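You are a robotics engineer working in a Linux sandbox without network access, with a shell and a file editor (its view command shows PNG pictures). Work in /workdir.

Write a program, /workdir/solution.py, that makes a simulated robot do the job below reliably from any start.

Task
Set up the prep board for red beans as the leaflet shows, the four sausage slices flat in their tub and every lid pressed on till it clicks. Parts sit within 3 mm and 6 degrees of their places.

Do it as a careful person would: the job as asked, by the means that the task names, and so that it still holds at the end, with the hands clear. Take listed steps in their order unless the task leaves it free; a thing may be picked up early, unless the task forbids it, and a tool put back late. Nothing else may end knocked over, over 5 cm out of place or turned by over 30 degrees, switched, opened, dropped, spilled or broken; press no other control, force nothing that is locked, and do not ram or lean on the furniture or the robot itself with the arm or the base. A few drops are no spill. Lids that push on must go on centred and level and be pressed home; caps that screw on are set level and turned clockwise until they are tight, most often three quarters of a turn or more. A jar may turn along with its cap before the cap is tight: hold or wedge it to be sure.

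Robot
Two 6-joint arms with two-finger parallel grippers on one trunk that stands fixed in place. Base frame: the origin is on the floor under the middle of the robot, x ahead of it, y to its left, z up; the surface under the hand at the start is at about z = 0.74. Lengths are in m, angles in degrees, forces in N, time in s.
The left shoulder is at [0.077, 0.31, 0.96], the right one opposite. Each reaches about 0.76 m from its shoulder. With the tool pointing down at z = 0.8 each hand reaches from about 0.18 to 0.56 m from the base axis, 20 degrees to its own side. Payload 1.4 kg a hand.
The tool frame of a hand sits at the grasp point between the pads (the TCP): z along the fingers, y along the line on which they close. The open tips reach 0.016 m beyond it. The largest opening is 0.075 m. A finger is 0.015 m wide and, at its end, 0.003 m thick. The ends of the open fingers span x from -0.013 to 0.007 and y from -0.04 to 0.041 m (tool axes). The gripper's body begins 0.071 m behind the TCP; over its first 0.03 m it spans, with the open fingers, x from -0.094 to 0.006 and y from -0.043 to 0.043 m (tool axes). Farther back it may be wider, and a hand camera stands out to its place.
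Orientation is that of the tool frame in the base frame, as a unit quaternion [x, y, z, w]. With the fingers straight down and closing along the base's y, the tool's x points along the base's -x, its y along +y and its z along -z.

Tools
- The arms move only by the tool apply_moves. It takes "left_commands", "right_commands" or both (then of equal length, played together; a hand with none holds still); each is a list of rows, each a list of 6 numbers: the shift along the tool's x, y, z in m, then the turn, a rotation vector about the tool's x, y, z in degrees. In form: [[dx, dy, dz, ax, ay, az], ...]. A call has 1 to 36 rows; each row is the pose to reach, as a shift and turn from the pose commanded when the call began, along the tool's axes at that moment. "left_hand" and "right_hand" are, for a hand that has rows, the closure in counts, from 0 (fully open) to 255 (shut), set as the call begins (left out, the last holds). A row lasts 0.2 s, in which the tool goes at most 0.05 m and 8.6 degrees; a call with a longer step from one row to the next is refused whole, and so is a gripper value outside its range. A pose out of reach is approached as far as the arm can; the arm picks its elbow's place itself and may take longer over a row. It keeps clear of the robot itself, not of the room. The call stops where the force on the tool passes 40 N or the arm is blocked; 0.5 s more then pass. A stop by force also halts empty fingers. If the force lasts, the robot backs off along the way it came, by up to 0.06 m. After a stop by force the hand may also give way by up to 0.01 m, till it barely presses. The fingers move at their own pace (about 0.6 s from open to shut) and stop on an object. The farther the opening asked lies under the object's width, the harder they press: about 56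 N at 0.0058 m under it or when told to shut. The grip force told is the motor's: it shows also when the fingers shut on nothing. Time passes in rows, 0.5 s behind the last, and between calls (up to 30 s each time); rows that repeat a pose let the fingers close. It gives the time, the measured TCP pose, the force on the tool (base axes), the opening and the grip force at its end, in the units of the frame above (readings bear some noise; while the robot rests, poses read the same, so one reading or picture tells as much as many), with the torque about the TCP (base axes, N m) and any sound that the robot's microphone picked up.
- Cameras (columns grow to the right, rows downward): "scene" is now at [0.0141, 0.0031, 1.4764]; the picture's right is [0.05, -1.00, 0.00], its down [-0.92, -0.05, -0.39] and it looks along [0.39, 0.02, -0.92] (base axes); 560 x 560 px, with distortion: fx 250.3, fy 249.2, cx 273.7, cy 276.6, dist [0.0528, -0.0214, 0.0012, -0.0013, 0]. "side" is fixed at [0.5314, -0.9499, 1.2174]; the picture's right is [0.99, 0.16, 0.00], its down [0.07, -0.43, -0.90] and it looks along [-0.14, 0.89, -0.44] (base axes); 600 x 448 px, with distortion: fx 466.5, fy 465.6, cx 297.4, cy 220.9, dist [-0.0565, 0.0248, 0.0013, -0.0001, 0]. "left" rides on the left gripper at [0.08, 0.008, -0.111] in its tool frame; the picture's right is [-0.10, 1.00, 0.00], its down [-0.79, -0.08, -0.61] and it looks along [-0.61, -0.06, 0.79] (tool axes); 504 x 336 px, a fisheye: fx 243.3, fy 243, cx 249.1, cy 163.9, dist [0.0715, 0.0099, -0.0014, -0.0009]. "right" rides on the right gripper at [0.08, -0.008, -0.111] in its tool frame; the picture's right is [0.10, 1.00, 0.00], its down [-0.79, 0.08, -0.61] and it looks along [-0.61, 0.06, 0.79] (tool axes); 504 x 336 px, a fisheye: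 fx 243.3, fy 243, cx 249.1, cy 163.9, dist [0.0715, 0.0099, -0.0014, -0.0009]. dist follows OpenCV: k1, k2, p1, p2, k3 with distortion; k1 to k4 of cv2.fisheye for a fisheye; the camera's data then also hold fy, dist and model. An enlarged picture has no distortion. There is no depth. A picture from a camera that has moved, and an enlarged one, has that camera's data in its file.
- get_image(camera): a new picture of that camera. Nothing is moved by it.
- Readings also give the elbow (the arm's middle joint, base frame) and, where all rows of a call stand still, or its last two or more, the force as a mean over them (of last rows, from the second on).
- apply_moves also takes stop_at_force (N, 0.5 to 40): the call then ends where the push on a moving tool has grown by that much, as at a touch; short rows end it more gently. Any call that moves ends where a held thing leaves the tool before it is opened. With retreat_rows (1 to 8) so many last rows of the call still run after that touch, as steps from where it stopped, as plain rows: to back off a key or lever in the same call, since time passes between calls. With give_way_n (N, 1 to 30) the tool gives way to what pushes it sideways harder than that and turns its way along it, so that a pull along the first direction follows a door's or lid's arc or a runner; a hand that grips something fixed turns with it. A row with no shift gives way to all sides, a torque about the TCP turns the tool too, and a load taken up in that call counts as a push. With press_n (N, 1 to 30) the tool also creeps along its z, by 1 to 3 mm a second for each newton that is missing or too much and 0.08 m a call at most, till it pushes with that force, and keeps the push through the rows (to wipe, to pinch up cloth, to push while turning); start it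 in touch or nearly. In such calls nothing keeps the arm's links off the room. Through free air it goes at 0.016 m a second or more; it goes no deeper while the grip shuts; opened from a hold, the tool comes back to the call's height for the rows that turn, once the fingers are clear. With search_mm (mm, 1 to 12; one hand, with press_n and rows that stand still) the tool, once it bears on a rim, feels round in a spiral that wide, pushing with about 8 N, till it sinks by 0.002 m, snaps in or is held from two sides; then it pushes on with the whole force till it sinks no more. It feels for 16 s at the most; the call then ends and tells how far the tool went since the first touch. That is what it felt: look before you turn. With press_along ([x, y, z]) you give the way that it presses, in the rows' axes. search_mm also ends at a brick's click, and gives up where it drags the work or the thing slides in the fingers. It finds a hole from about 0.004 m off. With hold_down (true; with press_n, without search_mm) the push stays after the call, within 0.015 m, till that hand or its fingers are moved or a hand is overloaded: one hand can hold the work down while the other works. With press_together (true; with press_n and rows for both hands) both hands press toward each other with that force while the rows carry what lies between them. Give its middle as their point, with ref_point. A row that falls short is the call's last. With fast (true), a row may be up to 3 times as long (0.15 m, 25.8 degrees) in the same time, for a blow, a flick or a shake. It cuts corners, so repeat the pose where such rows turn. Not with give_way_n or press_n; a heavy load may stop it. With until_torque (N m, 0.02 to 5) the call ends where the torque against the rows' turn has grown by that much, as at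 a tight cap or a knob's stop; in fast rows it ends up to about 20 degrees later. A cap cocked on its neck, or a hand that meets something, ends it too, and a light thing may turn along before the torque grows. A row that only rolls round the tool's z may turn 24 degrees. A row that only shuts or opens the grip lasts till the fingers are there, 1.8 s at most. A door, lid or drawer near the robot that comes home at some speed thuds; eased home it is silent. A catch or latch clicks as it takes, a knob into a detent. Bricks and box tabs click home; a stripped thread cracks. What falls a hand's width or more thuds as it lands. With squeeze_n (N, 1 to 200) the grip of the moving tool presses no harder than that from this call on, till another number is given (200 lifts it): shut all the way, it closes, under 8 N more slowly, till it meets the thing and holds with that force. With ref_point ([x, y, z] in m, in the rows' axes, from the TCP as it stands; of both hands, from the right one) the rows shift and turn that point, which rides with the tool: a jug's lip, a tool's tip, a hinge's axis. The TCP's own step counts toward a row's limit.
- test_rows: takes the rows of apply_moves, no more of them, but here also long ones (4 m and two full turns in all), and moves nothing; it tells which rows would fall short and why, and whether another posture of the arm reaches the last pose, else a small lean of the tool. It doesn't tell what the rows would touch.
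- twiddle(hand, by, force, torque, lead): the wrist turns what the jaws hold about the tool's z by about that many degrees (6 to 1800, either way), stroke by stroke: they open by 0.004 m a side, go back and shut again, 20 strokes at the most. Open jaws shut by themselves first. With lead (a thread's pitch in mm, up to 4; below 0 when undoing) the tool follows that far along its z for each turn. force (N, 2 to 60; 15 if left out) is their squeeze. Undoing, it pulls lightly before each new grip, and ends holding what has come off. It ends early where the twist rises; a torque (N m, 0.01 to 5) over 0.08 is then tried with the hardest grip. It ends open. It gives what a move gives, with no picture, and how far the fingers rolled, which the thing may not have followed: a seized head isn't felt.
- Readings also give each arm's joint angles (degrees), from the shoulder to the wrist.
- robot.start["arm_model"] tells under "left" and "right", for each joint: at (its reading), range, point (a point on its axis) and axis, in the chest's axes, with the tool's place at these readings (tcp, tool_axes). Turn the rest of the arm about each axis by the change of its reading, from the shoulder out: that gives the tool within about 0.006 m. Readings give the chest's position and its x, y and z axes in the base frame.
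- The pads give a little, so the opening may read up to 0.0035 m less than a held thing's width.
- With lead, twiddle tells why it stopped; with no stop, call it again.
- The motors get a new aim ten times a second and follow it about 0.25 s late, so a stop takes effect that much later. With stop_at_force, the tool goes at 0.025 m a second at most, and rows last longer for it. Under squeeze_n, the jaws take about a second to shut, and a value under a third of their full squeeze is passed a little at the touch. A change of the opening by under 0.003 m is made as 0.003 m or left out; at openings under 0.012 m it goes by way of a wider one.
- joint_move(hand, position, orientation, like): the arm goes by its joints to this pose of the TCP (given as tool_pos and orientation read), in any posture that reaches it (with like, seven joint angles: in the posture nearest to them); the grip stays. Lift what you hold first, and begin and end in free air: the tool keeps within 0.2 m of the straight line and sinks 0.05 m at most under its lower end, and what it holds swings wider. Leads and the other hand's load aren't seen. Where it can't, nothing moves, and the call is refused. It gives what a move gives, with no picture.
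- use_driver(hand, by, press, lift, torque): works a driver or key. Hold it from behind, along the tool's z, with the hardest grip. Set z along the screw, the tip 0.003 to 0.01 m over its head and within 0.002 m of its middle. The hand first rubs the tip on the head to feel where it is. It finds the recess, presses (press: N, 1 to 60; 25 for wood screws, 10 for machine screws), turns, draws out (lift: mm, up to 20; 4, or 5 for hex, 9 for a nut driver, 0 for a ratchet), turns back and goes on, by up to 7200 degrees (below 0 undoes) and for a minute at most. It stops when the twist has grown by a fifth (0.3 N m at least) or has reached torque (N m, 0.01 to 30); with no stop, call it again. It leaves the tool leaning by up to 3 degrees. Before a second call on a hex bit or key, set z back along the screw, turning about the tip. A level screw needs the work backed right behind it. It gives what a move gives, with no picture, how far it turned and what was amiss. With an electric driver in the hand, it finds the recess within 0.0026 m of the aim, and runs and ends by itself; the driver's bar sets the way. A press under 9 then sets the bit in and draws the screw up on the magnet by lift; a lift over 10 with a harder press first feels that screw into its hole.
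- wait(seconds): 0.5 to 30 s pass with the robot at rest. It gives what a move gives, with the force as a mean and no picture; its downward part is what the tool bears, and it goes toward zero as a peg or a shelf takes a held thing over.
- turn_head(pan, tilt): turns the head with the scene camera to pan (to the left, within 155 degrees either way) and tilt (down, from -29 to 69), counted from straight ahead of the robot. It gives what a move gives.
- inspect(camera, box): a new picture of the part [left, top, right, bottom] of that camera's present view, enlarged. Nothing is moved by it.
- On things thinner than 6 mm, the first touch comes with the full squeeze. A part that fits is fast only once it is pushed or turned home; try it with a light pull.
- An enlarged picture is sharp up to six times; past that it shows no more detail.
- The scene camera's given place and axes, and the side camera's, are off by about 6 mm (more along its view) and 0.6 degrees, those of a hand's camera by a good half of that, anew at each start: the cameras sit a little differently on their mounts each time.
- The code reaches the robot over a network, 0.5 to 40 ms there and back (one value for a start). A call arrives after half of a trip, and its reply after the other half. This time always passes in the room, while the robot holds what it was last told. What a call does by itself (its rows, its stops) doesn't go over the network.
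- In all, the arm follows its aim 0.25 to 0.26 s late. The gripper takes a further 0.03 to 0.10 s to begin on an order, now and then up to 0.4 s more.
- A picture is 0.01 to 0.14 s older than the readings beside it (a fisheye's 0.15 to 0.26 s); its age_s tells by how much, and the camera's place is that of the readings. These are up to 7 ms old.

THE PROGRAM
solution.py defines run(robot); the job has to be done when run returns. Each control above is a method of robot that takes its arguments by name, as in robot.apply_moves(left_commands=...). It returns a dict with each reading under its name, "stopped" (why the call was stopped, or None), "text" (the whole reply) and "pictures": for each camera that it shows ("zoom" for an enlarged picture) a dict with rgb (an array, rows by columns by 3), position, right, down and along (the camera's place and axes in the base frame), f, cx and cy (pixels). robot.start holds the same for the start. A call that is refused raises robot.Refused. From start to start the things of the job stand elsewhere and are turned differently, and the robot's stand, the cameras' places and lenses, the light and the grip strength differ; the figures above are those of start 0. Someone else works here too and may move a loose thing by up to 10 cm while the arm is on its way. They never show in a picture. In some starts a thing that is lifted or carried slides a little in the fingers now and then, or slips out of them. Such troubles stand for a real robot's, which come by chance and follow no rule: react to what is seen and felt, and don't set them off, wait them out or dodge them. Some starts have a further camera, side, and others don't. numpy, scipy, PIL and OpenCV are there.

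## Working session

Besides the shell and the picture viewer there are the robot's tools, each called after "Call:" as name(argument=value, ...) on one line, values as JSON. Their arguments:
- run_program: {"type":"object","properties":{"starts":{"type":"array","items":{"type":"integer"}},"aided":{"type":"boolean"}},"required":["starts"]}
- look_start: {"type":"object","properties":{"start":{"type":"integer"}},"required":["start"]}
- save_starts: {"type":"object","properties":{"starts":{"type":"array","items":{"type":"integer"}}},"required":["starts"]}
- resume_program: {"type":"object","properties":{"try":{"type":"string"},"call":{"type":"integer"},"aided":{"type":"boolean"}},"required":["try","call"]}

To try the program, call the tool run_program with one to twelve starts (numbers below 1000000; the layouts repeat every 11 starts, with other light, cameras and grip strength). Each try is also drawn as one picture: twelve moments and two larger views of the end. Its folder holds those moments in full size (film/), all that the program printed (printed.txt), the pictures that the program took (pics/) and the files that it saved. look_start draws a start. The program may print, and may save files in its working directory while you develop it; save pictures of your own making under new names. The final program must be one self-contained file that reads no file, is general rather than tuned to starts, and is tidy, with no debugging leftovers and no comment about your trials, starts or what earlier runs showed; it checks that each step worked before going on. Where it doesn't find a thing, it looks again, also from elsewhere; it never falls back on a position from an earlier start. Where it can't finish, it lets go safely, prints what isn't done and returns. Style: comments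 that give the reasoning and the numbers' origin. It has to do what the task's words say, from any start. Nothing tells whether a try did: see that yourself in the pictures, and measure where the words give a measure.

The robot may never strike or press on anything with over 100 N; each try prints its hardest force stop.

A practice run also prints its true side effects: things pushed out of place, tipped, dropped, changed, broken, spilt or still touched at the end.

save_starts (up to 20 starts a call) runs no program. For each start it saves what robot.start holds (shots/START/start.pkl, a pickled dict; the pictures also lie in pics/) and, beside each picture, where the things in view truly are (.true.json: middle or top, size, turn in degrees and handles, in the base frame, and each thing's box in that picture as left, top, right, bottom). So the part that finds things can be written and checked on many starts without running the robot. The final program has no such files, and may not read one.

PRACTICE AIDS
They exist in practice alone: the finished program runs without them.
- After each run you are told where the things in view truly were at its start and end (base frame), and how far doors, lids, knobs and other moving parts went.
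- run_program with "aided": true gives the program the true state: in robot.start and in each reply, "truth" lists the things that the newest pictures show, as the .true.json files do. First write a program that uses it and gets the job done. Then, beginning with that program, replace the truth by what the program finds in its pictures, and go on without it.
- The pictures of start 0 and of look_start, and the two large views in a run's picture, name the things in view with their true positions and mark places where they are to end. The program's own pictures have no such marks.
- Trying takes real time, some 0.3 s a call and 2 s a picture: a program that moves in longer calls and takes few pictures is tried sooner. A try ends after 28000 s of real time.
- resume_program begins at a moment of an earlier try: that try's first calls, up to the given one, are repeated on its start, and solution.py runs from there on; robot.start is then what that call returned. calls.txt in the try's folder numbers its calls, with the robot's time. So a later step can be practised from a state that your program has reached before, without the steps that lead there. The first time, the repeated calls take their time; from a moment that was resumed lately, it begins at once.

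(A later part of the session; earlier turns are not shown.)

```bash
cd /workdir; cat src/s3_arm.py src/s4_find.py
```

```text
# ---------------------------------------------------------------------------
# The arms' build
# ---------------------------------------------------------------------------

SIDES = {'left': 1, 'right': -1}
# Link lengths from robot.start['arm_model'], turned back to the upright pose.
SHOULDER_OFFSET, UPPER_ARM, FOREARM, WRIST = 0.02, 0.264, np.array([-0.06, 0, 0.245]), 0.074
TOOL = np.array([0.044, 0, 0.1663])
# The joints' ranges less their readings' errors, in angles in which both arms are alike.
# The elbow is straight at 14 degrees; short of 26 it would be hard to steer.
JOINT_LOW = np.array([-142, -82, 26, -80, -79, -108]) * DEG
JOINT_HIGH = np.array([142, 112, 168, 84, 79, 108]) * DEG
# Places to work at are planned within these; on the way and in pressing, there is this much more.
JOINT_SPARE = 3 * DEG
JOINT_AXES = (2, 1, 1, 1, 0, 2)
# N m per rad, from how far each joint yielded while the tool pressed on something.
JOINT_STIFFNESS = np.array([400, 400, 350, 22, 18, 10])
FULL_OPENING = 0.075
TIP = 0.016  # the fingertips reach that far beyond the TCP


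def arm_base(side):
    return np.array([0.06, 0.3 * SIDES[side], 0.96])


def arm_frames(side, q):
    """The frames of the six links, each at its joint, and the tool's."""
    steps = (((SHOULDER_OFFSET, 0, 0), rot_y), ((0, 0, UPPER_ARM), rot_y), (FOREARM, rot_y),
             ((0, 0, WRIST), rot_x), ((0, 0, 0), rot_z))
    frames = [Pose(arm_base(side), rot_z(q[0]))]
    for (offset, turn), angle in zip(steps, q[1:]):
        frames.append(frames[-1] @ Pose(offset, turn(angle)))
    return frames + [frames[-1] @ Pose(TOOL)]


def solve_arm(side, tool):
    """The joint angles (elbow up) that give this tool pose; if it is too far, the elbow is straight."""
    wrist = tool.p - tool.R @ TOOL - arm_base(side)
    heading = math.atan2(wrist[1], wrist[0])
    m = rot_z(-heading) @ tool.R
    pitch = math.atan2(m[0, 2], m[2, 2]) % (2 * math.pi)
    out = math.hypot(wrist[0], wrist[1]) - SHOULDER_OFFSET - WRIST * math.sin(pitch)
    up = wrist[2] - WRIST * math.cos(pitch)
    forearm = math.hypot(FOREARM[0], FOREARM[2])
    cosine = (out * out + up * up - UPPER_ARM ** 2 - forearm ** 2) / (2 * UPPER_ARM * forearm)
    cosine = max(-1.0, min(1.0, cosine))
    bend = math.acos(cosine)
    shoulder = math.atan2(out, up) - math.atan2(forearm * math.sin(bend), UPPER_ARM + forearm * cosine)
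    elbow = bend + math.atan2(-FOREARM[0], FOREARM[2])
    return np.array([heading, shoulder, elbow, pitch - shoulder - elbow,
                     -math.asin(max(-1.0, min(1.0, m[1, 2]))), math.atan2(m[1, 0], m[1, 1])])


def tool_axes(heading, tilt):
    """Fingers down and closing level, then tipped by tilt toward heading, away from the camera."""
    return rot_z(heading) @ rot_y(math.pi - tilt)


@functools.cache
def camera_mount(side):
    """The hand camera's nominal pose in the tool frame."""
    s = SIDES[side]
    axes = np.array([[-0.0974 * s, 0.9952, 0], [-0.7871, -0.077 * s, -0.612],
                     [-0.6091, -0.0596 * s, 0.7908]]).T
    return Pose((0.0803, 0.008 * s, -0.111), Rotation.from_matrix(axes).as_matrix())


# A finger as two convex pieces, by corners (x, thickness, z) in the tool frame.
FINGER_PIECES = (
    ((0.007, 0.003, TIP), (-0.008, 0.003, TIP), (-0.05, 0.012, -0.024),
     (-0.05, 0.021, -0.07), (0.007, 0.021, -0.07), (0.007, 0.021, -0.055)),
    ((-0.05, 0.012, -0.024), (-0.097, 0.021, -0.04), (-0.097, 0.021, -0.056), (-0.05, 0.021, -0.07)),
)


def hide_gripper(view, tool, opening, margin):
    """Masks the hand in its own camera's picture."""
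    pieces = [[(x, y, z) for x in (0.009, -0.095) for y in (-0.045, 0.045) for z in (-0.062, -0.09)]]
    for sign in (1, -1):
        for piece in FINGER_PIECES:
            pieces.append([(x, sign * (opening / 2 + dy), z)
                           for x, thickness, z in piece for dy in (0, thickness)])
    for piece in pieces:
        view.hide(tool.world(piece), margin * view.focal[0])


class Fingers:
    """The fingers' outline as their own camera sees it, measured in its pictures:
    the inner face's far edge (x, z) and the front face's outer edge (thickness, z)."""

    kind = 'fingers'
    INNER = ((0.007, 0.0161), (-0.0042, 0.0161), (-0.015, 0.0043), (-0.025, -0.0106))
    OUTER = ((0.0025, 0.016), (0.00715, -0.0105), (0.0128, -0.024))
    TONE = (-1.1, 0, 0)

    def __init__(self, opening):
        self.pose, self.opening = Pose(), opening

    def edges(self, eye):
        parts = []
        for sign in (1, -1):
            inner = [np.array([x, sign * self.opening / 2, z]) for x, z in self.INNER]
            outer = [np.array([0.007, sign * (self.opening / 2 + t), z]) for t, z in self.OUTER]
            for corners, outward in ((inner, (-0.3, 0, 1)), (outer, (0, sign, 0))):
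                for a, b in zip(corners, corners[1:]):
                    parts.append(Edges(line(a, b, 10, 0.12), unit(b - a), outward, self.TONE))
        return Edges.join(parts).placed(self.pose)


def weight_torques(frames):
    """About what torque (N m) the arm's weight puts on its second to fifth joint."""
    masses = ((1.2, (frames[1].p + frames[2].p) / 2), (1.0, (frames[2].p + frames[3].p) / 2),
              (0.45, frames[4].p), (1.0, frames[5].world([0.003, 0, 0.055])))
    torques = []
    for joint, axis in ((1, 1), (2, 1), (3, 1), (4, 0)):
        lever = sum(mass * (centre - frames[joint].p) for mass, centre in masses[joint - 1:])
        torques.append(9.81 * (lever[0] * frames[joint].R[1, axis] - lever[1] * frames[joint].R[0, axis]))
    return np.array(torques)


class Calibration:
    """Where an arm's hand truly is when it is read at some pose.

    A Kalman filter learns it from the hand camera's views of the things. Its state:
    six joint offsets, four joints' flex under weight (rad per N m), the shift and
    tilt of the arm's base, and a rest that holds only near the last view."""

    OFFSET, FLEX, BASE, REST = slice(0, 6), slice(6, 10), slice(10, 15), slice(15, 21)
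    SIGMAS = np.r_[[2.5 * DEG] * 6, 0.001, 0.002, 0.01, 0.01, [0.008] * 3, [0.5 * DEG] * 2,
                   [0.0015] * 3, [0.3 * DEG] * 3]

    def __init__(self, side):
        self.side = side
        self.state = np.zeros(len(self.SIGMAS))
        self.doubt = np.diag(self.SIGMAS ** 2)
        self.last_view = Pose()
        self.caution = 0.0  # how much more than foreseen the elbow's and the wrist's ranges fall short

    def nearness(self, tool):
        step = self.last_view.step_to(tool)
        return math.exp(-(norm(step[:3]) / 0.25) ** 2 - (norm(step[3:]) / (60 * DEG)) ** 2)

    def joint_errors(self, q, state):
        return state[self.OFFSET] + np.r_[0, state[self.FLEX] * weight_torques(arm_frames(self.side, q)), 0]

    def base_error(self, state):
        base = Pose(arm_base(self.side))
        return base.nudged(np.r_[state[self.BASE], 0]) @ base.inverse()

    def true_pose(self, reading, state=None):
        state = self.state if state is None else state
        q = solve_arm(self.side, reading)
        tool = self.base_error(state) @ arm_frames(self.side, q + self.joint_errors(q, state))[-1]
        return tool.nudged(state[self.REST] * self.nearness(tool))

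    def joints_for(self, tool):
        """The joint readings at which the hand truly is at this pose."""
        bare = tool.nudged(-self.state[self.REST] * self.nearness(tool))
        q = solve_arm(self.side, self.base_error(self.state).inverse() @ bare)
        return q - self.joint_errors(q, self.state)

    def ranges(self, spare=0.0):
        """The lowest and the highest readings that the joints can be driven to.

        If the hand truly is pitched farther in than it is read, the elbow stalls in
        stretching and the wrist in bending up to two degrees sooner for each degree."""
        sooner = 2 * max(0.0, self.state[1:4].sum()) + self.caution
        return JOINT_LOW - spare + (0, 0, sooner, 0, 0, 0), JOINT_HIGH + spare - (0, 0, 0, sooner, 0, 0)

    def reaching(self, tool, spare=0.0):
        """The joint readings for a true pose, or None if it is out of reach."""
        q, (low, high) = self.joints_for(tool), self.ranges(spare)
        return q if (q > low).all() and (q < high).all() else None

    def confine(self, q):
        """Joint readings brought into range; for the elbow, the hand is drawn in without turning."""
        low, high = self.ranges(JOINT_SPARE)
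        return np.clip(q + max(0.0, low[2] - q[2]) * np.array([0, -0.5, 1, -0.5, 0, 0]), low, high)

    def expect(self, reading, mount):
        """The camera's pose and its covariance for a new view."""
        tool = self.true_pose(reading)
        # Some of the rest is renewed at every view, since repeated views err alike.
        keep = np.ones(len(self.state))
        keep[self.REST] = min(self.nearness(tool), 0.85)
        self.state[self.REST] *= self.nearness(tool)
        self.doubt = self.doubt * np.outer(keep, keep) + np.diag((1 - keep ** 2) * self.SIGMAS ** 2)
        self.last_view = tool
        self.expected = self.true_pose(reading) @ mount
        self.jacobian = np.array([self.expected.step_to(self.true_pose(reading, self.state + step) @ mount)
                                  for step in 1e-5 * np.eye(len(self.state))]).T / 1e-5
        return self.expected, self.jacobian @ self.doubt @ self.jacobian.T

    def learn(self, reading, mount, camera, camera_doubt):
        """Takes over the pose and covariance that a fit has made of the expected ones."""
        before = self.jacobian @ self.doubt @ self.jacobian.T
        gain = self.doubt @ self.jacobian.T @ np.linalg.inv(before)
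        for _ in range(3):
            self.state += gain @ (self.true_pose(reading) @ mount).step_to(camera)
            self.last_view = self.true_pose(reading)
        self.doubt = self.doubt + gain @ (camera_doubt - before) @ gain.T


# ---------------------------------------------------------------------------
# Finding things from the head
# ---------------------------------------------------------------------------

# What is searched: all of the table that the arms could reach.
SEARCH_X, SEARCH_Y = (0.19, 0.88), (-0.80, 0.78)


def stitch(pictures):
    """One view from several enlargements of the same picture, which differ only in scale and shift."""
    focal = max(p['f'] for p in pictures)
    spans = [(np.array([[0, 0], p['rgb'].shape[1::-1]]) - (p['cx'], p['cy'])) * focal / p['f']
             for p in pictures]
    low, high = np.floor(np.min(spans, (0, 1))), np.ceil(np.max(spans, (0, 1)))
    size = tuple((high - low).astype(int))
    rgb, filled = np.zeros((size[1], size[0], 3), np.uint8), np.zeros(size[::-1], np.uint8)
    for p in pictures:
        k = focal / p['f']
        warp = np.array([[k, 0, -low[0] - k * p['cx']], [0, k, -low[1] - k * p['cy']]])
        inside = cv2.warpAffine(np.ones(p['rgb'].shape[:2], np.float32), warp, size) > 0.99
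        rgb[inside] = cv2.warpAffine(p['rgb'], warp, size, flags=cv2.INTER_CUBIC,
                                     borderMode=cv2.BORDER_REPLICATE)[inside]
        filled[inside] = 1
    view = View(dict(pictures[0], rgb=rgb, f=focal, cx=-low[0], cy=-low[1]))
    view.usable = cv2.erode(filled, np.ones((5, 5))).astype(np.float32)
    return view


def table_grid(step, z, xs=SEARCH_X, ys=SEARCH_Y):
    x, y = np.meshgrid(np.arange(*xs, step), np.arange(*ys, step), indexing='ij')
    return np.stack([x, y, np.full_like(x, z)], -1)


def table_tone(view):
    """Most of the space before the robot is bare table."""
    pixels = view.project(table_grid(0.015, TABLE_Z, (0.25, 0.7), (-0.4, 0.4))).reshape(-1, 2)
    return np.median(view.sample(view.tones, pixels[view.sample(view.usable, pixels) > 0.99]), 0)


def likeness(tones, model):
    """How well tones (less the table's) pass for the model's, from 0 to 1."""
    difference = tones - model
    hue_slack = 0.07 + 0.2 * norm(np.asarray(model)[..., 1:])
    return np.exp(-0.5 * ((difference[..., 0] / 0.3) ** 2 + (norm(difference[..., 1:]) / hue_slack) ** 2))


def match_patch(view, z, weight, patch, headings):
    """The pose at the height z where a patch best covers the pixels that weight marks.

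    patch(x, y) tells where it wants them (1) and where not (-1)."""
    step = 0.004
    grid = table_grid(step, z)
    image = view.sample(weight.astype(np.float32), view.project(grid))
    x, y = np.meshgrid(*[np.arange(-62, 63) * step] * 2, indexing='ij')
    best, pose = -np.inf, None
    for heading in headings:
        c, s = math.cos(heading), math.sin(heading)
        wanted = patch(c * x + s * y, c * y - s * x)
        kernel = (wanted > 0) / (wanted > 0).sum() - (wanted < 0) / (wanted < 0).sum()
        score = cv2.filter2D(image, -1, kernel, borderType=cv2.BORDER_CONSTANT)
        if score.max() > best:
            best = score.max()
            pose = Pose(grid[np.unravel_index(score.argmax(), score.shape)], rot_z(heading))
    return pose, best


def find_board(view, table, others=()):
    """The wooden rectangle of the board's size; its recesses tell which way round it lies."""
    def patch(x, y):
        beyond = np.maximum(np.abs(x) - Board.HALF[0], np.abs(y) - Board.HALF[1])
        return np.where(beyond < 0, 1, np.where(beyond < 0.025, -1, 0))

    wood = likeness(view.tones - table, TONES['wood'][0])
    pose, score = match_patch(view, TABLE_Z + Board.THICKNESS, wood, patch, np.arange(0, 180, 2) * DEG)
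    found = []
    for turn in (0, math.pi):
        board = Board(pose @ Pose(R=rot_z(turn)))
        Fit(view, {board: on_table(0.01, 3 * DEG)}, others, reach=1 * DEG)
        found.append((Fit(view, {board: on_table(0.003, DEG)}, others, reach=0).support[board], board))
    support, board = max(found, key=lambda pair: pair[0])
    return board if score > 0.2 and support > 0.45 else None


class Leaflet:
    """The standing leaflet. Its pose is that of the middle of its lower edge, x pointing behind it."""

    kind = 'leaflet'
    HALF_WIDTH, LENGTH, LEAN = 0.213, 0.30, 30 * DEG
    top_tone = TONES['white'][0]

    def __init__(self, pose):
        self.pose = pose
        self.sheet = pose @ Pose(R=rot_y(self.LEAN))

    def crossing(self, starts, directions, grow=0.0):
        low, high = slab(self.sheet.local(starts), directions @ self.sheet.R,
                         np.array([0.01, -self.HALF_WIDTH, 0]), np.array([0.012, self.HALF_WIDTH, self.LENGTH]))
        return low.max(1), high.min(1)

    def hide_in(self, view):
        view.hide(self.sheet.world([(0.003, y, z) for y in (-self.HALF_WIDTH, self.HALF_WIDTH)
                                    for z in (0, self.LENGTH)]), 0)


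def find_leaflet(view, table):
    """A white band of the leaflet's width with bare table before and beside it."""
    def patch(x, y):
        beyond = np.maximum(-x, np.abs(y) - Leaflet.HALF_WIDTH)
        return np.where(x > 0.03, 0, np.where(beyond < 0, 1, np.where(beyond < 0.02, -1, 0)))

    tones = view.tones - table
    white = np.clip(tones[..., 0] / 0.2, 0, 1) * (norm(tones[..., 1:]) < 0.22)
    pose, score = match_patch(view, TABLE_Z, white, patch, np.arange(-16, 17, 1) * DEG)
    return Leaflet(pose) if score > 0.35 else None


def find_wall(view):
    """The y of the wall on the left: the nearest long straight edge on that side of the table."""
    ys = np.arange(0.40, 0.90, 0.003)
    xs = np.linspace(0.25, 0.85, 60)
    strength = np.zeros(len(ys))
    for slope in np.arange(-0.06, 0.061, 0.015):
        y = ys[:, None] + slope * (xs - 0.5)
        points = np.stack([np.broadcast_to(xs, y.shape), y, np.full_like(y, TABLE_Z)], -1)
        inner, outer = (view.sample(view.tones, view.project(points + (0, dy, 0))) for dy in (-0.008, 0.008))
        strength = np.maximum(strength, norm(np.median(outer - inner, 1)))
    strong = strength > max(0.06, 0.6 * strength.max())
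    return ys[np.argmax(strong)] if strong.any() else ys[-1]


def colour_match(view, table, part, others):
    """How well the part's faces in the picture have its colours."""
    edges = visible_edges(part, others, view.pose.p)
    pixels = view.project(edges.points - 0.003 * edges.normals)
    if not len(pixels):
        return 0.0
    tones = view.sample(view.tones, pixels) - table
    models = (part.top_tone, part.side_tone, part.side_tone + DARKER)[:3 if part.kind == 'tub' else 2]
    return np.mean(np.max([likeness(tones, m) for m in models], 0))


def find_parts(view, table, kind, colour, spots, others, count=1):
    """Up to count upright parts of a kind, the clearest first, each with a score from 0 to 1.

    Its outline is tried at all spots (places of its underside) and fitted at the best."""
    model = Part(kind, colour, Pose())
    # Its colour has to show on its top, or on the near side of an open tub.
    toward = unit((view.pose.p - spots) * (1, 1, 0))
    probe = spots + UP * model.height + (toward * model.radius - 0.01 * UP) * (kind == 'tub')
    pixels = view.project(probe)
    tones = view.sample(view.tones, pixels) - table
    keep = np.maximum(likeness(tones, model.top_tone), likeness(tones, model.side_tone)) > 0.2
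    keep &= view.sample(view.usable, pixels) > 0.5
    spots, toward = spots[keep], toward[keep]
    if not len(spots):
        return []
    edges = model.edges(np.array([0.55, 0, 0.7]))[::3]
    sides = []
    for offset in (-0.002, 0.002):
        local = edges.points + offset * edges.normals
        points = (spots[:, None] + toward[:, None] * local[:, :1]
                  + np.cross(UP, toward)[:, None] * local[:, 1:2] + UP * local[:, 2:])
        sides.append(view.sample(view.tones, view.project(points)) - table)
    inner = np.maximum(likeness(sides[0], edges.inner), likeness(sides[0], model.side_tone))
    score = (np.clip(norm(sides[0] - sides[1]) / 0.25, 0, 1) * inner).mean(1)
    found = []
    for _ in range(2 * count + 3):
        best = np.argmax(score)
        if score[best] < 0.15:
            break
        score[norm(spots - spots[best]) < 0.015] = 0
        part = Part(kind, colour, Pose(spots[best]))
        fit = Fit(view, {part: on_table(0.005)}, others, reach=0)
        if fit.seen[part] > 0.35:
            match = min(1.0, colour_match(view, table, part, others) / 0.55)
            found.append((fit.support[part] * match, part))
    chosen = []
    for quality, part in sorted(found, key=lambda pair: -pair[0]):
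        if all(norm(part.pose.p - other.pose.p) > 1.7 * part.radius for _, other in chosen):
            chosen.append((quality, part))
    return chosen[:count]


def clash(a, b, eye):
    """Whether two candidates can't both be there: they overlap, or one would hide the other."""
    if {a.kind, b.kind} == {'plate', 'slice'}:
        return False
    if norm((a.pose.p - b.pose.p)[:2]) < a.radius + b.radius - 0.008:
        return True
    for front, back in ((a, b), (b, a)):
        enter, leave = front.crossing(back.top[None], unit(eye - back.top)[None], -0.008 * (front.kind == 'slice'))
        if leave[0] > max(enter[0], 0):
            return True
    return False


class Scene:
    """What is known of the table: the things, each with its pose and the covariance of that."""

    def __init__(self):
        tubs, jars = Board.ROWS['tub'][3], Board.ROWS['jar'][3]
        self.tubs = [Part('tub', colour, None) for colour in tubs]
        self.lids = [Part('lid', colour, None) for colour in tubs]
        self.jars = [Part('jar', colour, None) for colour in jars]
        self.slices = [Part('slice', 'meat', None) for _ in range(4)]
        self.plate = Part('plate', 'white', None)
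        self.board, self.leaflet, self.wall = None, None, 0.45
        self.placed, self.clicked = [], []

    @property
    def all_parts(self):
        return [self.plate] + self.tubs + self.jars + self.lids + self.slices

    @property
    def parts(self):
        return [part for part in self.all_parts if part.pose is not None]

    @property
    def loose(self):
        """The job's parts that still lie about."""
        return [part for part in self.parts if part not in self.placed and part is not self.plate]

    @property
    def things(self):
        return [thing for thing in (self.board, self.leaflet) if thing] + self.parts

    def host(self, part):
        """The tub that a part belongs in or on, if any."""
        if part.kind == 'lid':
            return self.tubs[self.lids.index(part)]
        return self.tubs[-1] if part.kind == 'slice' else None

    def goal(self, part):
        """Where the part's foot is when the fingers let go of it for good."""
        host = self.host(part)
        if not host:
            return self.board.seat(part)
        mouth = host.top if host in self.placed else self.board.seat(host) + UP * host.height
        return mouth - LID_RESTING * UP * (part.kind == 'lid')

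    def is_done(self, part):
        return part in (self.clicked if part.kind == 'lid' else self.placed)

    def anchor(self):
        """Whatever is in its place rides with the board, within the play that it has there."""
        stack = TUB_FLOOR
        for part in self.placed:
            host = self.host(part)
            foot, play = self.board.seat(host or part), 0.0005
            if part.kind == 'lid':
                foot[2] += host.height - (LID_HOME if part in self.clicked else LID_RESTING)
            elif part.kind == 'slice':
                foot[2] += stack
                stack, play = stack + part.height, 0.003
            part.pose, part.doubt = Pose(foot), on_table(play)

    def forget(self, part):
        """The part's place is no longer known."""
        part.pose = None
        for record in (self.placed, self.clicked):
            if part in record:
                record.remove(part)

    def review(self, view):
        """The parts that a view from the head doesn't show where they were."""
        def shift_of(thing, doubt):
            before = thing.pose
            fit = Fit(view, {thing: doubt}, self.things, reach=0.8 * DEG)
            shift, thing.pose = norm(thing.pose.p - before.p), before
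            return 0.0 if fit.seen[thing] < 0.25 else shift if fit.support[thing] > 0.35 else math.inf

        if self.leaflet:
            self.leaflet.hide_in(view)
        if shift_of(self.board, on_table(0.006, DEG)) > 0.008:
            self.board = find_board(view, table_tone(view)) or self.board
        self.anchor()
        # Of a closed tub only its lid shows well, and of what it holds too little.
        covered = [part if part.kind == 'slice' else self.host(part) for part in self.placed]
        return [part for part in self.parts if part not in covered and shift_of(part, on_table(0.006)) > 0.01]

    def bare_table(self, points, margin=0.0):
        """Which points are clear of the board, the leaflet and the wall."""
        free = (np.abs(self.board.pose.local(points)[..., :2]) > Board.HALF + margin).any(-1)
        if self.leaflet:
            local = self.leaflet.pose.local(points)
            free &= (local[..., 0] < -margin) | (np.abs(local[..., 1]) > Leaflet.HALF_WIDTH + margin)
        return free & (points[..., 1] < self.wall - margin)

    def search(self, view):
        """Looks for the parts whose place isn't known."""
        table = table_tone(view)
        if self.leaflet:
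            self.leaflet.hide_in(view)
        spots = table_grid(0.003, TABLE_Z).reshape(-1, 3)
        spots = spots[self.bare_table(spots)]
        missing = [part for part in self.all_parts if part.pose is None]
        for colour in dict.fromkeys(part.colour for part in missing):
            wanted = [part for part in missing if part.colour == colour]
            if colour == 'meat' and self.plate.pose is not None:
                on_plate = norm((spots - self.plate.pose.p)[:, :2]) < self.plate.radius - 0.01
                places = spots + PLATE_FLOOR * UP * on_plate[:, None]
            else:
                places = spots
            options = {}
            for kind in {part.kind for part in wanted}:
                found = find_parts(view, table, kind, colour, places, self.things, 6 if kind == 'slice' else 3)
                options[kind] = [(quality, part) for quality, part in found if quality > 0.35
                                 and not any(clash(part, other, view.pose.p) for other in self.parts)]
            # Things of one colour pass for each other, so they are chosen together.
            best, chosen = 0.0, ()
            for choice in itertools.product(*(options[part.kind] + [(0.0, None)] for part in wanted)):
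                total = sum(quality for quality, _ in choice)
                there = [part for _, part in choice if part]
                if total > best and not any(clash(a, b, view.pose.p) for a, b in itertools.combinations(there, 2)):
                    best, chosen = total, choice
            for part, (_, found) in zip(wanted, chosen):
                if found:
                    # The head camera's errors bend the map, the more the farther from the board.
                    part.pose = found.pose
                    part.doubt = on_table(0.002 + 0.008 * norm(found.pose.p - self.board.pose.p))
```

```bash
cd /workdir; cat src/s5_plan.py
```

```text
# ---------------------------------------------------------------------------
# Planning
# ---------------------------------------------------------------------------

def bearing(side, point):
    """The direction and the distance of a point from the arm's upright axis."""
    offset = point - arm_base(side)
    return math.atan2(offset[1], offset[0]), math.hypot(offset[0], offset[1])


def sweep(side, start, end, step=0.035):
    """Poses on the way from start to end, swinging round the arm's axis. The hand
    turns about the vertical only, save for the change of its tilt, so what it holds stays upright."""
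    ends = []
    for pose in (start, end):
        azimuth, distance = bearing(side, pose.p)
        heading = math.atan2(-pose.R[0, 1], pose.R[1, 1])
        ends.append((np.array([azimuth, distance, pose.p[2], wrap(heading - azimuth)]),
                     Pose(R=rot_z(-heading) @ pose.R)))
    (a, tilt_a), (b, tilt_b) = ends
    change = b - a
    length = math.hypot(change[0] * max(a[1], b[1]), norm(change[1:3]))
    turn = math.hypot(change[0] + change[3], norm(tilt_a.step_to(tilt_b)))
    count = max(1, math.ceil(length / step), math.ceil(turn / (6.5 * DEG)))
    poses = []
    for share in np.arange(1, count + 1) / count:
        azimuth, distance, z, heading = a + share * change
        point = arm_base(side) * (1, 1, 0) + rot_z(azimuth) @ (distance, 0, z)
        poses.append(Pose(point, rot_z(azimuth + heading) @ tilt_a.toward(tilt_b, share).R))
    return poses


def joint_sweep(side, start, end):
    """Poses on the way from start to end with all joints turning evenly, which never leaves their ranges."""
    a, b = solve_arm(side, start), solve_arm(side, end)
    count = max(1, math.ceil(np.abs(b - a).max() / (4 * DEG)))
    return [arm_frames(side, a + (b - a) * (i + 1) / count)[-1] for i in range(count)]


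def parked(side):
    """Hand raised to about the head's height, where it hides nothing of the table."""
    return Pose((0.42, 0.3 * SIDES[side], 1.31), tool_axes(0, 80 * DEG))


def finger_points():
    """Points on the edges of a finger whose inner face lies at y = 0."""
    front = [(0.007, z) for z in (0.016, 0.01, 0.003, -0.004, -0.011, -0.018, -0.025, -0.034, -0.045, -0.057, -0.07)]
    back = [(0.001, 0.016), (-0.0045, 0.016), (-0.01, 0.01), (-0.015, 0.004), (-0.023, -0.003), (-0.032, -0.01),
            (-0.041, -0.017), (-0.05, -0.024), (-0.065, -0.029), (-0.08, -0.034), (-0.097, -0.04)]
    middle = [(-0.005, 0.0), (-0.01, -0.012), (-0.015, -0.028), (-0.03, -0.04), (-0.055, -0.05)]
    x, z = np.array(front + back + middle).T
    thickness = np.interp(-z, (-0.016, 0.0105, 0.024, 0.043), (0.0027, 0.0072, 0.013, 0.021))
    return np.r_[np.c_[x, 0 * x, z], np.c_[x, thickness, z]]


def body_balls(side):
    """Balls (x, y, z, radius) in the tool frame that cover the gripper's body, the
    wrist's motor, and the camera with its stalk. The camera's size was felt on the table."""
    mount = camera_mount(side)
    balls = [(x, y, -0.086, 0.018) for x in np.linspace(-0.082, -0.008, 4) for y in np.linspace(-0.042, 0.042, 4)]
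    balls += [(-0.044, 0, -0.125, 0.045), (-0.11, 0, -0.17, 0.045)]
    balls += [(*mount.world([x, y, z]), 0.0) for x in (-0.014, 0, 0.014) for y in (-0.01, 0.01) for z in (0, -0.012, -0.024)]
    balls += [(*point, 0.006) for point in line(mount.world([0, 0.003, -0.024]), (-0.02, 0, -0.17), 6, 0.1)]
    return np.array(balls)


FINGER_POINTS = finger_points()
BODY_BALLS = {side: body_balls(side) for side in SIDES}
LINK_RADIUS = 0.045


def box_distance(points, low, high):
    beyond = np.maximum(low - points, points - high)
    return norm(np.maximum(beyond, 0)) + np.minimum(beyond.max(-1), 0)


class Room:
    """The obstacles as they stand, without some of the parts, and with others also at their goals."""

    def __init__(self, scene, without=(), coming=()):
        self.scene = scene
        self.parts = [part for part in scene.parts if part not in without and part is not scene.plate]
        self.parts += [Part(part.kind, part.colour, Pose(scene.goal(part))) for part in coming]
        self.middles = np.array([part.middle for part in self.parts]).reshape(-1, 3)
        self.axes = np.array([part.pose.R[:, 2] for part in self.parts]).reshape(-1, 3)
        self.sizes = np.array([(part.radius, part.height / 2) for part in self.parts]).reshape(-1, 2)

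    def to_parts(self, points):
        offsets = points[:, None] - self.middles
        along = np.einsum('npk,pk->np', offsets, self.axes)
        out = np.sqrt(np.maximum(np.einsum('npk,npk->np', offsets, offsets) - along ** 2, 0)) - self.sizes[:, 0]
        up = np.abs(along) - self.sizes[:, 1]
        return np.where((out > 0) & (up > 0), np.hypot(out, up), np.maximum(out, up))

    def to_things(self, points):
        """Each point's distance from the nearest obstacle, the table and the plate aside."""
        scene = self.scene
        gaps = [self.to_parts(points).min(1, initial=1.0),
                box_distance(scene.board.pose.local(points), np.r_[-Board.HALF, -0.1], np.r_[Board.HALF, 0]),
                # The wall and the leaflet are known from the head only, so they get a wider berth.
                scene.wall - 0.012 - points[:, 1],
                # The platform that the arms stand on.
                box_distance(points, np.array([-1, -0.46, 0]), np.array([0.175, 0.46, 0.895]))]
        if scene.leaflet:
            gaps.append(box_distance(scene.leaflet.sheet.local(points), np.array([0, -Leaflet.HALF_WIDTH, -0.05]),
                                     np.array([0.1, Leaflet.HALF_WIDTH, Leaflet.LENGTH])) - 0.005)
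        return np.min(gaps, 0)

    def table_room(self, spots):
        """How much bare table there is round each of these spots on it."""
        gap, plate = self.to_things(spots + 0.007 * UP), self.scene.plate
        return gap if plate.pose is None else np.minimum(gap, norm(spots - plate.pose.p) - plate.radius)

    def above_ground(self, points):
        """Each point's height over the table, or over the plate, which is a shallow dish."""
        height, plate = points[:, 2] - TABLE_Z, self.scene.plate
        if plate.pose is None:
            return height
        out = norm((points - plate.pose.p)[:, :2]) - plate.radius
        return height - np.interp(out, (-0.022, -0.002, 0.003, 0.006), (PLATE_FLOOR, plate.height, plate.height, 0))

    def clearance(self, side, tool, q, opening, load=None):
        """The least room round the arm at this pose, the fingers' over the ground aside."""
        half = FINGER_POINTS + (0, opening / 2, 0)
        fingers = tool.world(np.r_[half, half * (1, -1, 1)] if load is None else np.r_[half, half * (1, -1, 1), load])
        frames = arm_frames(side, q)
        links = np.r_[line(frames[2].p, frames[3].p, 5, 0), [frames[4].p]]
        balls = np.r_[tool.world(BODY_BALLS[side][:, :3]), links]
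        radii = np.r_[BODY_BALLS[side][:, 3], [LINK_RADIUS] * len(links)]
        gaps = self.to_things(np.r_[fingers, balls])
        if self.above_ground(fingers).min() < 0:
            return -1.0
        # Only the fingers are seen beside what they might touch, so all else needs 2 mm more.
        return min(gaps[:len(fingers)].min(), (gaps[len(fingers):] - radii).min() - 0.002,
                   (self.above_ground(balls) - radii).min() + 0.001)


# How far under a part's top the fingertips take it. A slice's lower half stays
# free to go into its tub, which is too narrow for the fingers.
GRASP_DEPTH = {'tub': 0.02, 'jar': 0.02, 'lid': 0.01, 'slice': 0.0075}
TILTS = np.array([0, 10, -12, 18, 24, 29, 34, 38, 42, 46, 49, 52, 55, 58, 61, 64, 67]) * DEG
HEADINGS = np.arange(-120, 121, 10) * DEG
# Whatever travels keeps over this height, which clears a lidded tub on the board by 2 cm.
CRUISE_Z = TABLE_Z + 0.092


class Hold:
    """A way to hold an upright part: the hand's tilt, and how far the tips pass the part's axis."""

    def __init__(self, part, tilt, bite, depth=None):
        self.part, self.tilt, self.bite = part, tilt, bite
        self.depth = GRASP_DEPTH[part.kind] if depth is None else depth
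        # Falling short of the axis is a last resort, for things at the very end of the reach.
        self.cost = (tilt / (45 * DEG)) ** 2 + 150 * max(0.0, 0.003 * math.sin(tilt) - bite)

    def tool(self, foot, heading):
        """The tool's pose when the middle of the part's underside is at foot."""
        axes = tool_axes(heading, self.tilt)
        # The lowest point of the fingertips: their middle when upright, else a corner.
        tip = (0.0014 + 0.0056 * np.clip(self.tilt / (20 * DEG), -1, 1), 0, TIP)
        at = foot + rot_z(heading) @ (self.bite, 0, self.part.height - self.depth)
        return Pose(at - axes @ tip, axes)


def holds(part):
    found = []
    for tilt in TILTS:
        bites = [0.003 * math.sin(tilt)] + ([-0.002, -0.005] if tilt > 40 * DEG else [])
        found += [Hold(part, tilt, bite) for bite in bites]
    return found


def approach_opening(part):
    return min(FULL_OPENING, 2 * part.radius + 0.018)


def stance_cost(hand, tool, foot, room, opening):
    """What speaks against working on a part at foot from this tool pose; infinite if it can't be done."""
    q = hand.calibration.reaching(tool)
    raised = None if q is None else hand.calibration.reaching(tool.shifted(UP * (CRUISE_Z + 0.004 - foot[2])))
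    if raised is None:
        return math.inf
    gap = room.clearance(hand.side, tool, q, opening)
    if gap < 0.002:
        return math.inf
    # The fine corrections need some range left in each joint, above all in the elbow.
    low, high = hand.calibration.ranges()
    spare = np.minimum(q - low, high - np.maximum(q, raised)) / (np.array([8, 8, 26, 12, 10, 10]) * DEG)
    cramped = np.maximum(1 - spare, 0) ** 2 @ (0.8, 0.8, 2.0, 0.8, 0.8, 0.8)
    eye = tool.world(camera_mount(hand.side).p)
    blind = room.to_parts(line(eye, foot, 12, 0.1)).min(initial=1.0) < 0.003
    return 0.004 / gap + cramped + 0.08 * (q[4] ** 2 + q[5] ** 2) + 0.6 * blind


def best_stance(hand, hold, foot, room, opening):
    """The cost and the heading of the best stance with this hold of a part at foot."""
    azimuth, distance = bearing(hand.side, foot)
    # No heading reaches farther than this.
    if distance > 0.56 + 0.22 * abs(math.sin(hold.tilt)):
        return math.inf, 0.0
    return min((stance_cost(hand, hold.tool(foot, azimuth + turn), foot, room, opening), azimuth + turn)
               for turn in HEADINGS)


def release_opening(part):
    return 2 * part.radius + 0.009


class Stance:
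    """A hand with a hold and a heading for a part at some place, and what that costs."""

    def __init__(self, hand, hold, foot, room, opening):
        self.hand, self.hold, self.foot = hand, hold, foot
        cost, self.heading = best_stance(hand, hold, foot, room, opening)
        self.cost = cost + hold.cost + hold.part.mishaps[hand.side, hold.tilt]
        self.for_good = False

    def blame(self):
        """It has led to trouble, so others are preferred from now on."""
        self.hold.part.mishaps[self.hand.side, self.hold.tilt] += 1

    def tool(self, foot):
        return self.hold.tool(foot, self.heading)


def by_cost(stances):
    return sorted((stance for stance in stances if stance.cost < math.inf), key=lambda stance: stance.cost)


def stances(hands, part, foot, room, opening):
    return by_cost(Stance(hand, hold, foot, room, opening) for hand in hands for hold in holds(part))


def free_spots(room, part):
    """Places on the table, short of the next bench, with a finger's room all round the part."""
    spots = table_grid(0.02, TABLE_Z, (0.26, 0.62), (-0.42, 0.5)).reshape(-1, 3)
    return spots[room.table_room(spots) > part.radius + 0.022]


def plan_stopover(picks, onward, room, part, away_from=None):
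    """Where to set the part down so that one of the onward stances can take it from there.

    Returns the cost of the whole way and the stances for picking and setting down."""
    def strain(options, spots):
        # How far a hand reaches with ease grows with its tilt.
        return np.min([np.abs(norm((spots - arm_base(s.hand.side))[:, :2]) - 0.42 - 0.22 * math.sin(s.hold.tilt))
                       + 0.03 * (s.cost - options[0].cost) for s in options], 0)

    best = (math.inf, None, None)
    spots = free_spots(room, part)
    if away_from is not None:
        spots = spots[norm(spots - away_from) > 0.13]
    order = np.argsort(np.maximum(strain(picks, spots), strain(onward, spots)))
    tried = []
    for spot in spots[order]:
        if len(tried) >= (12 if best[1] else 60):
            break
        if any(norm(spot - other) < 0.03 for other in tried):
            continue
        tried.append(spot)
        rest = min(s.cost + Stance(s.hand, s.hold, spot, room, approach_opening(part)).cost for s in onward)
        for pick in picks if rest < best[0] else ():
            put = Stance(pick.hand, pick.hold, spot, room, approach_opening(part))
            if pick.cost + put.cost + rest < best[0]:
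                best = (pick.cost + put.cost + rest, pick, put)
    return best


def shortlist(options):
    """For each hand its best stance and two with ever more tilt, which reach farther."""
    chosen = []
    for option in options:
        same = [other.hold.tilt for other in chosen if other.hand is option.hand]
        if len(same) < 3 and all(option.hold.tilt > tilt + 9 * DEG for tilt in same):
            chosen.append(option)
    return chosen


def plan_move(hands, scene, part):
    """The next move of a part toward its goal.

    Returns the stances for picking it and for setting it down, at the goal or at
    a stopover, or None if there is no way."""
    room = Room(scene, [part])
    picks = stances(hands, part, part.pose.p, room, approach_opening(part))
    puts = stances(hands, part, scene.goal(part), Room(scene, [part, scene.host(part)]), release_opening(part))
    if not picks or not puts:
        return None
    # A steep hand sees and presses better, so the last stance counts double.
    for put in puts:
        put.cost, put.for_good = 2 * put.cost, True
    ways = [(pick.cost + put.cost, pick, put) for pick in picks for put in puts
            if pick.hand is put.hand and (pick.hold.tilt, pick.hold.bite) == (put.hold.tilt, put.hold.bite)]
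    # Every further grasp is a risk of its own.
    detour = 1.0
    if not ways or min(way[0] for way in ways) > picks[0].cost + puts[0].cost + 2 * detour:
        cost, pick, put = plan_stopover(shortlist(picks), shortlist(puts), room, part)
        ways.append((cost + detour, pick, put))
    cost, pick, put = min(ways, key=lambda way: way[0])
    if cost < math.inf:
        return pick, put
    return plan_fetch(picks, room, part) if picks[0].hold.tilt > 20 * DEG else None


def plan_fetch(picks, room, part, away_from=None):
    """A move that brings the part to where a steep hand can take it."""
    steep = copy.copy(picks[0])
    steep.hold = Hold(part, 10 * DEG, 0.0)
    _, pick, put = plan_stopover(shortlist(picks), [steep], room, part, away_from)
    return pick and (pick, put)


def plan_rescue(hands, scene, coming):
    """A loose part that the coming one would shut in at its goal, and the move that fetches it first."""
    for part in scene.loose:
        if part is coming or norm(part.pose.p - scene.goal(coming)) > 0.24:
            continue
        now, then = (stances(hands, part, part.pose.p, room, approach_opening(part))
                     for room in (Room(scene, [part]), Room(scene, [part, coming], [coming])))
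        if now and (not then or then[0].cost > now[0].cost + 1):
            move = plan_fetch(now, Room(scene, [part], scene.tubs + scene.lids), part)
            if move:
                return part, move
    return None


def plan_clearing(hands, scene, part):
    """A loose neighbour that keeps the hands from the part, and the move that sets it aside."""
    for other in sorted(scene.loose, key=lambda other: norm(other.pose.p - part.pose.p))[1:4]:
        if stances(hands, part, part.pose.p, Room(scene, [part, other]), approach_opening(part)):
            room = Room(scene, [other])
            picks = stances(hands, other, other.pose.p, room, approach_opening(other))
            move = picks and plan_fetch(picks, room, other, part.pose.p)
            if move:
                return other, move
    return None


class Drag:
    """Drawing a flat part nearer with the shut fingertips on its top. The hand lies on its
    side for this: with its camera off the table it can tilt more, and so reaches farther."""

    def __init__(self, hand, axes, pull):
        self.hand, self.axes, self.pull = hand, axes, pull

    def tool(self, foot, height):
        # A little short of the middle, so that the part trails straight.
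        return Pose(foot + UP * height + unit(self.pull) * 0.005 - self.axes @ (0, 0, TIP), self.axes)


def plan_drag(hands, scene, part, beyond):
    """The best way to draw a flat part toward the nearer arm if it is beyond this distance, or None."""
    hand = min(hands, key=lambda h: bearing(h.side, part.pose.p)[1])
    azimuth, distance = bearing(hand.side, part.pose.p)
    room, best = Room(scene, [part]), (math.inf, None)
    if part.kind not in ('lid', 'slice') or distance < beyond:
        return None
    for veer in np.arange(-45, 46, 15) * DEG:
        # 0.65 m is within easy reach.
        lengths = np.arange(0.005, max(distance - 0.65, 0.03) / math.cos(veer), 0.005)
        way = part.pose.p - lengths[:, None] * rot_z(azimuth + veer)[:, 0]
        free = np.cumprod(room.table_room(way) > part.radius + 0.008).sum()
        if free < 3:
            continue
        for tilt, roll, turn in itertools.product((60, 55, 50), (90, -90), (0, 15, -15)):
            drag = Drag(hand, tool_axes(azimuth + turn * DEG, tilt * DEG) @ rot_z(roll * DEG), way[free - 1] - part.pose.p)
            cost = max(stance_cost(hand, drag.tool(foot, part.height), foot, room, 0.0)
                       for foot in line(part.pose.p, way[free - 1], 4, 0))
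            cost += abs(veer) + 30 * max(0.0, bearing(hand.side, way[free - 1])[1] - 0.66)
            best = min(best, (cost, drag), key=lambda pair: pair[0])
    return best[1]


def cruising(side, tool, load):
    """The pose, raised till the hand and its load pass over everything on the table."""
    balls = BODY_BALLS[side]
    points = np.r_[FINGER_POINTS + (0, 0.04, 0), FINGER_POINTS * (1, -1, 1) - (0, 0.04, 0), load]
    lowest = min(tool.world(points)[:, 2].min(), (tool.world(balls[:, :3])[:, 2] - balls[:, 3]).min())
    return tool.shifted(UP * max(0.0, CRUISE_Z - lowest))


def plan_route(hand, goal, room):
    """Poses from where the hand is to above goal: up, then across, if need be drawn in on the way."""
    side, load = hand.side, hand.load
    start, end = cruising(side, hand.pose, load), cruising(side, goal, load)
    direct = sweep(side, start, end)
    middle = direct[len(direct) // 2]
    azimuth, distance = bearing(side, middle.p)
    heading = math.atan2(-middle.R[0, 1], middle.R[1, 1])
    vias = [[]] + [[Pose(middle.p + rot_z(azimuth) @ (radius - distance, 0, rise), rot_z(turn) @ middle.R)]
                   for rise in (0, 0.05) for radius in (distance - 0.04, distance - 0.1, 0.42, 0.5)
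                   for turn in (0, wrap(azimuth - heading))]
    # An empty hand may tilt as it likes.
    for via, way in itertools.product(vias, (sweep,) if hand.held else (sweep, joint_sweep)):
        stops = [start] + via + [end]
        poses = [cruising(side, pose, load) for a, b in zip(stops, stops[1:]) for pose in way(side, a, b)]
        joints = [hand.calibration.reaching(pose, JOINT_SPARE) for pose in poses]
        if all(q is not None for q in joints):
            gaps = [room.clearance(side, pose, q, FULL_OPENING, load) for pose, q in zip(poses, joints)]
            if min(gaps) >= min(0.008, gaps[0], gaps[-1]):
                return [start] + poses
    return None
```

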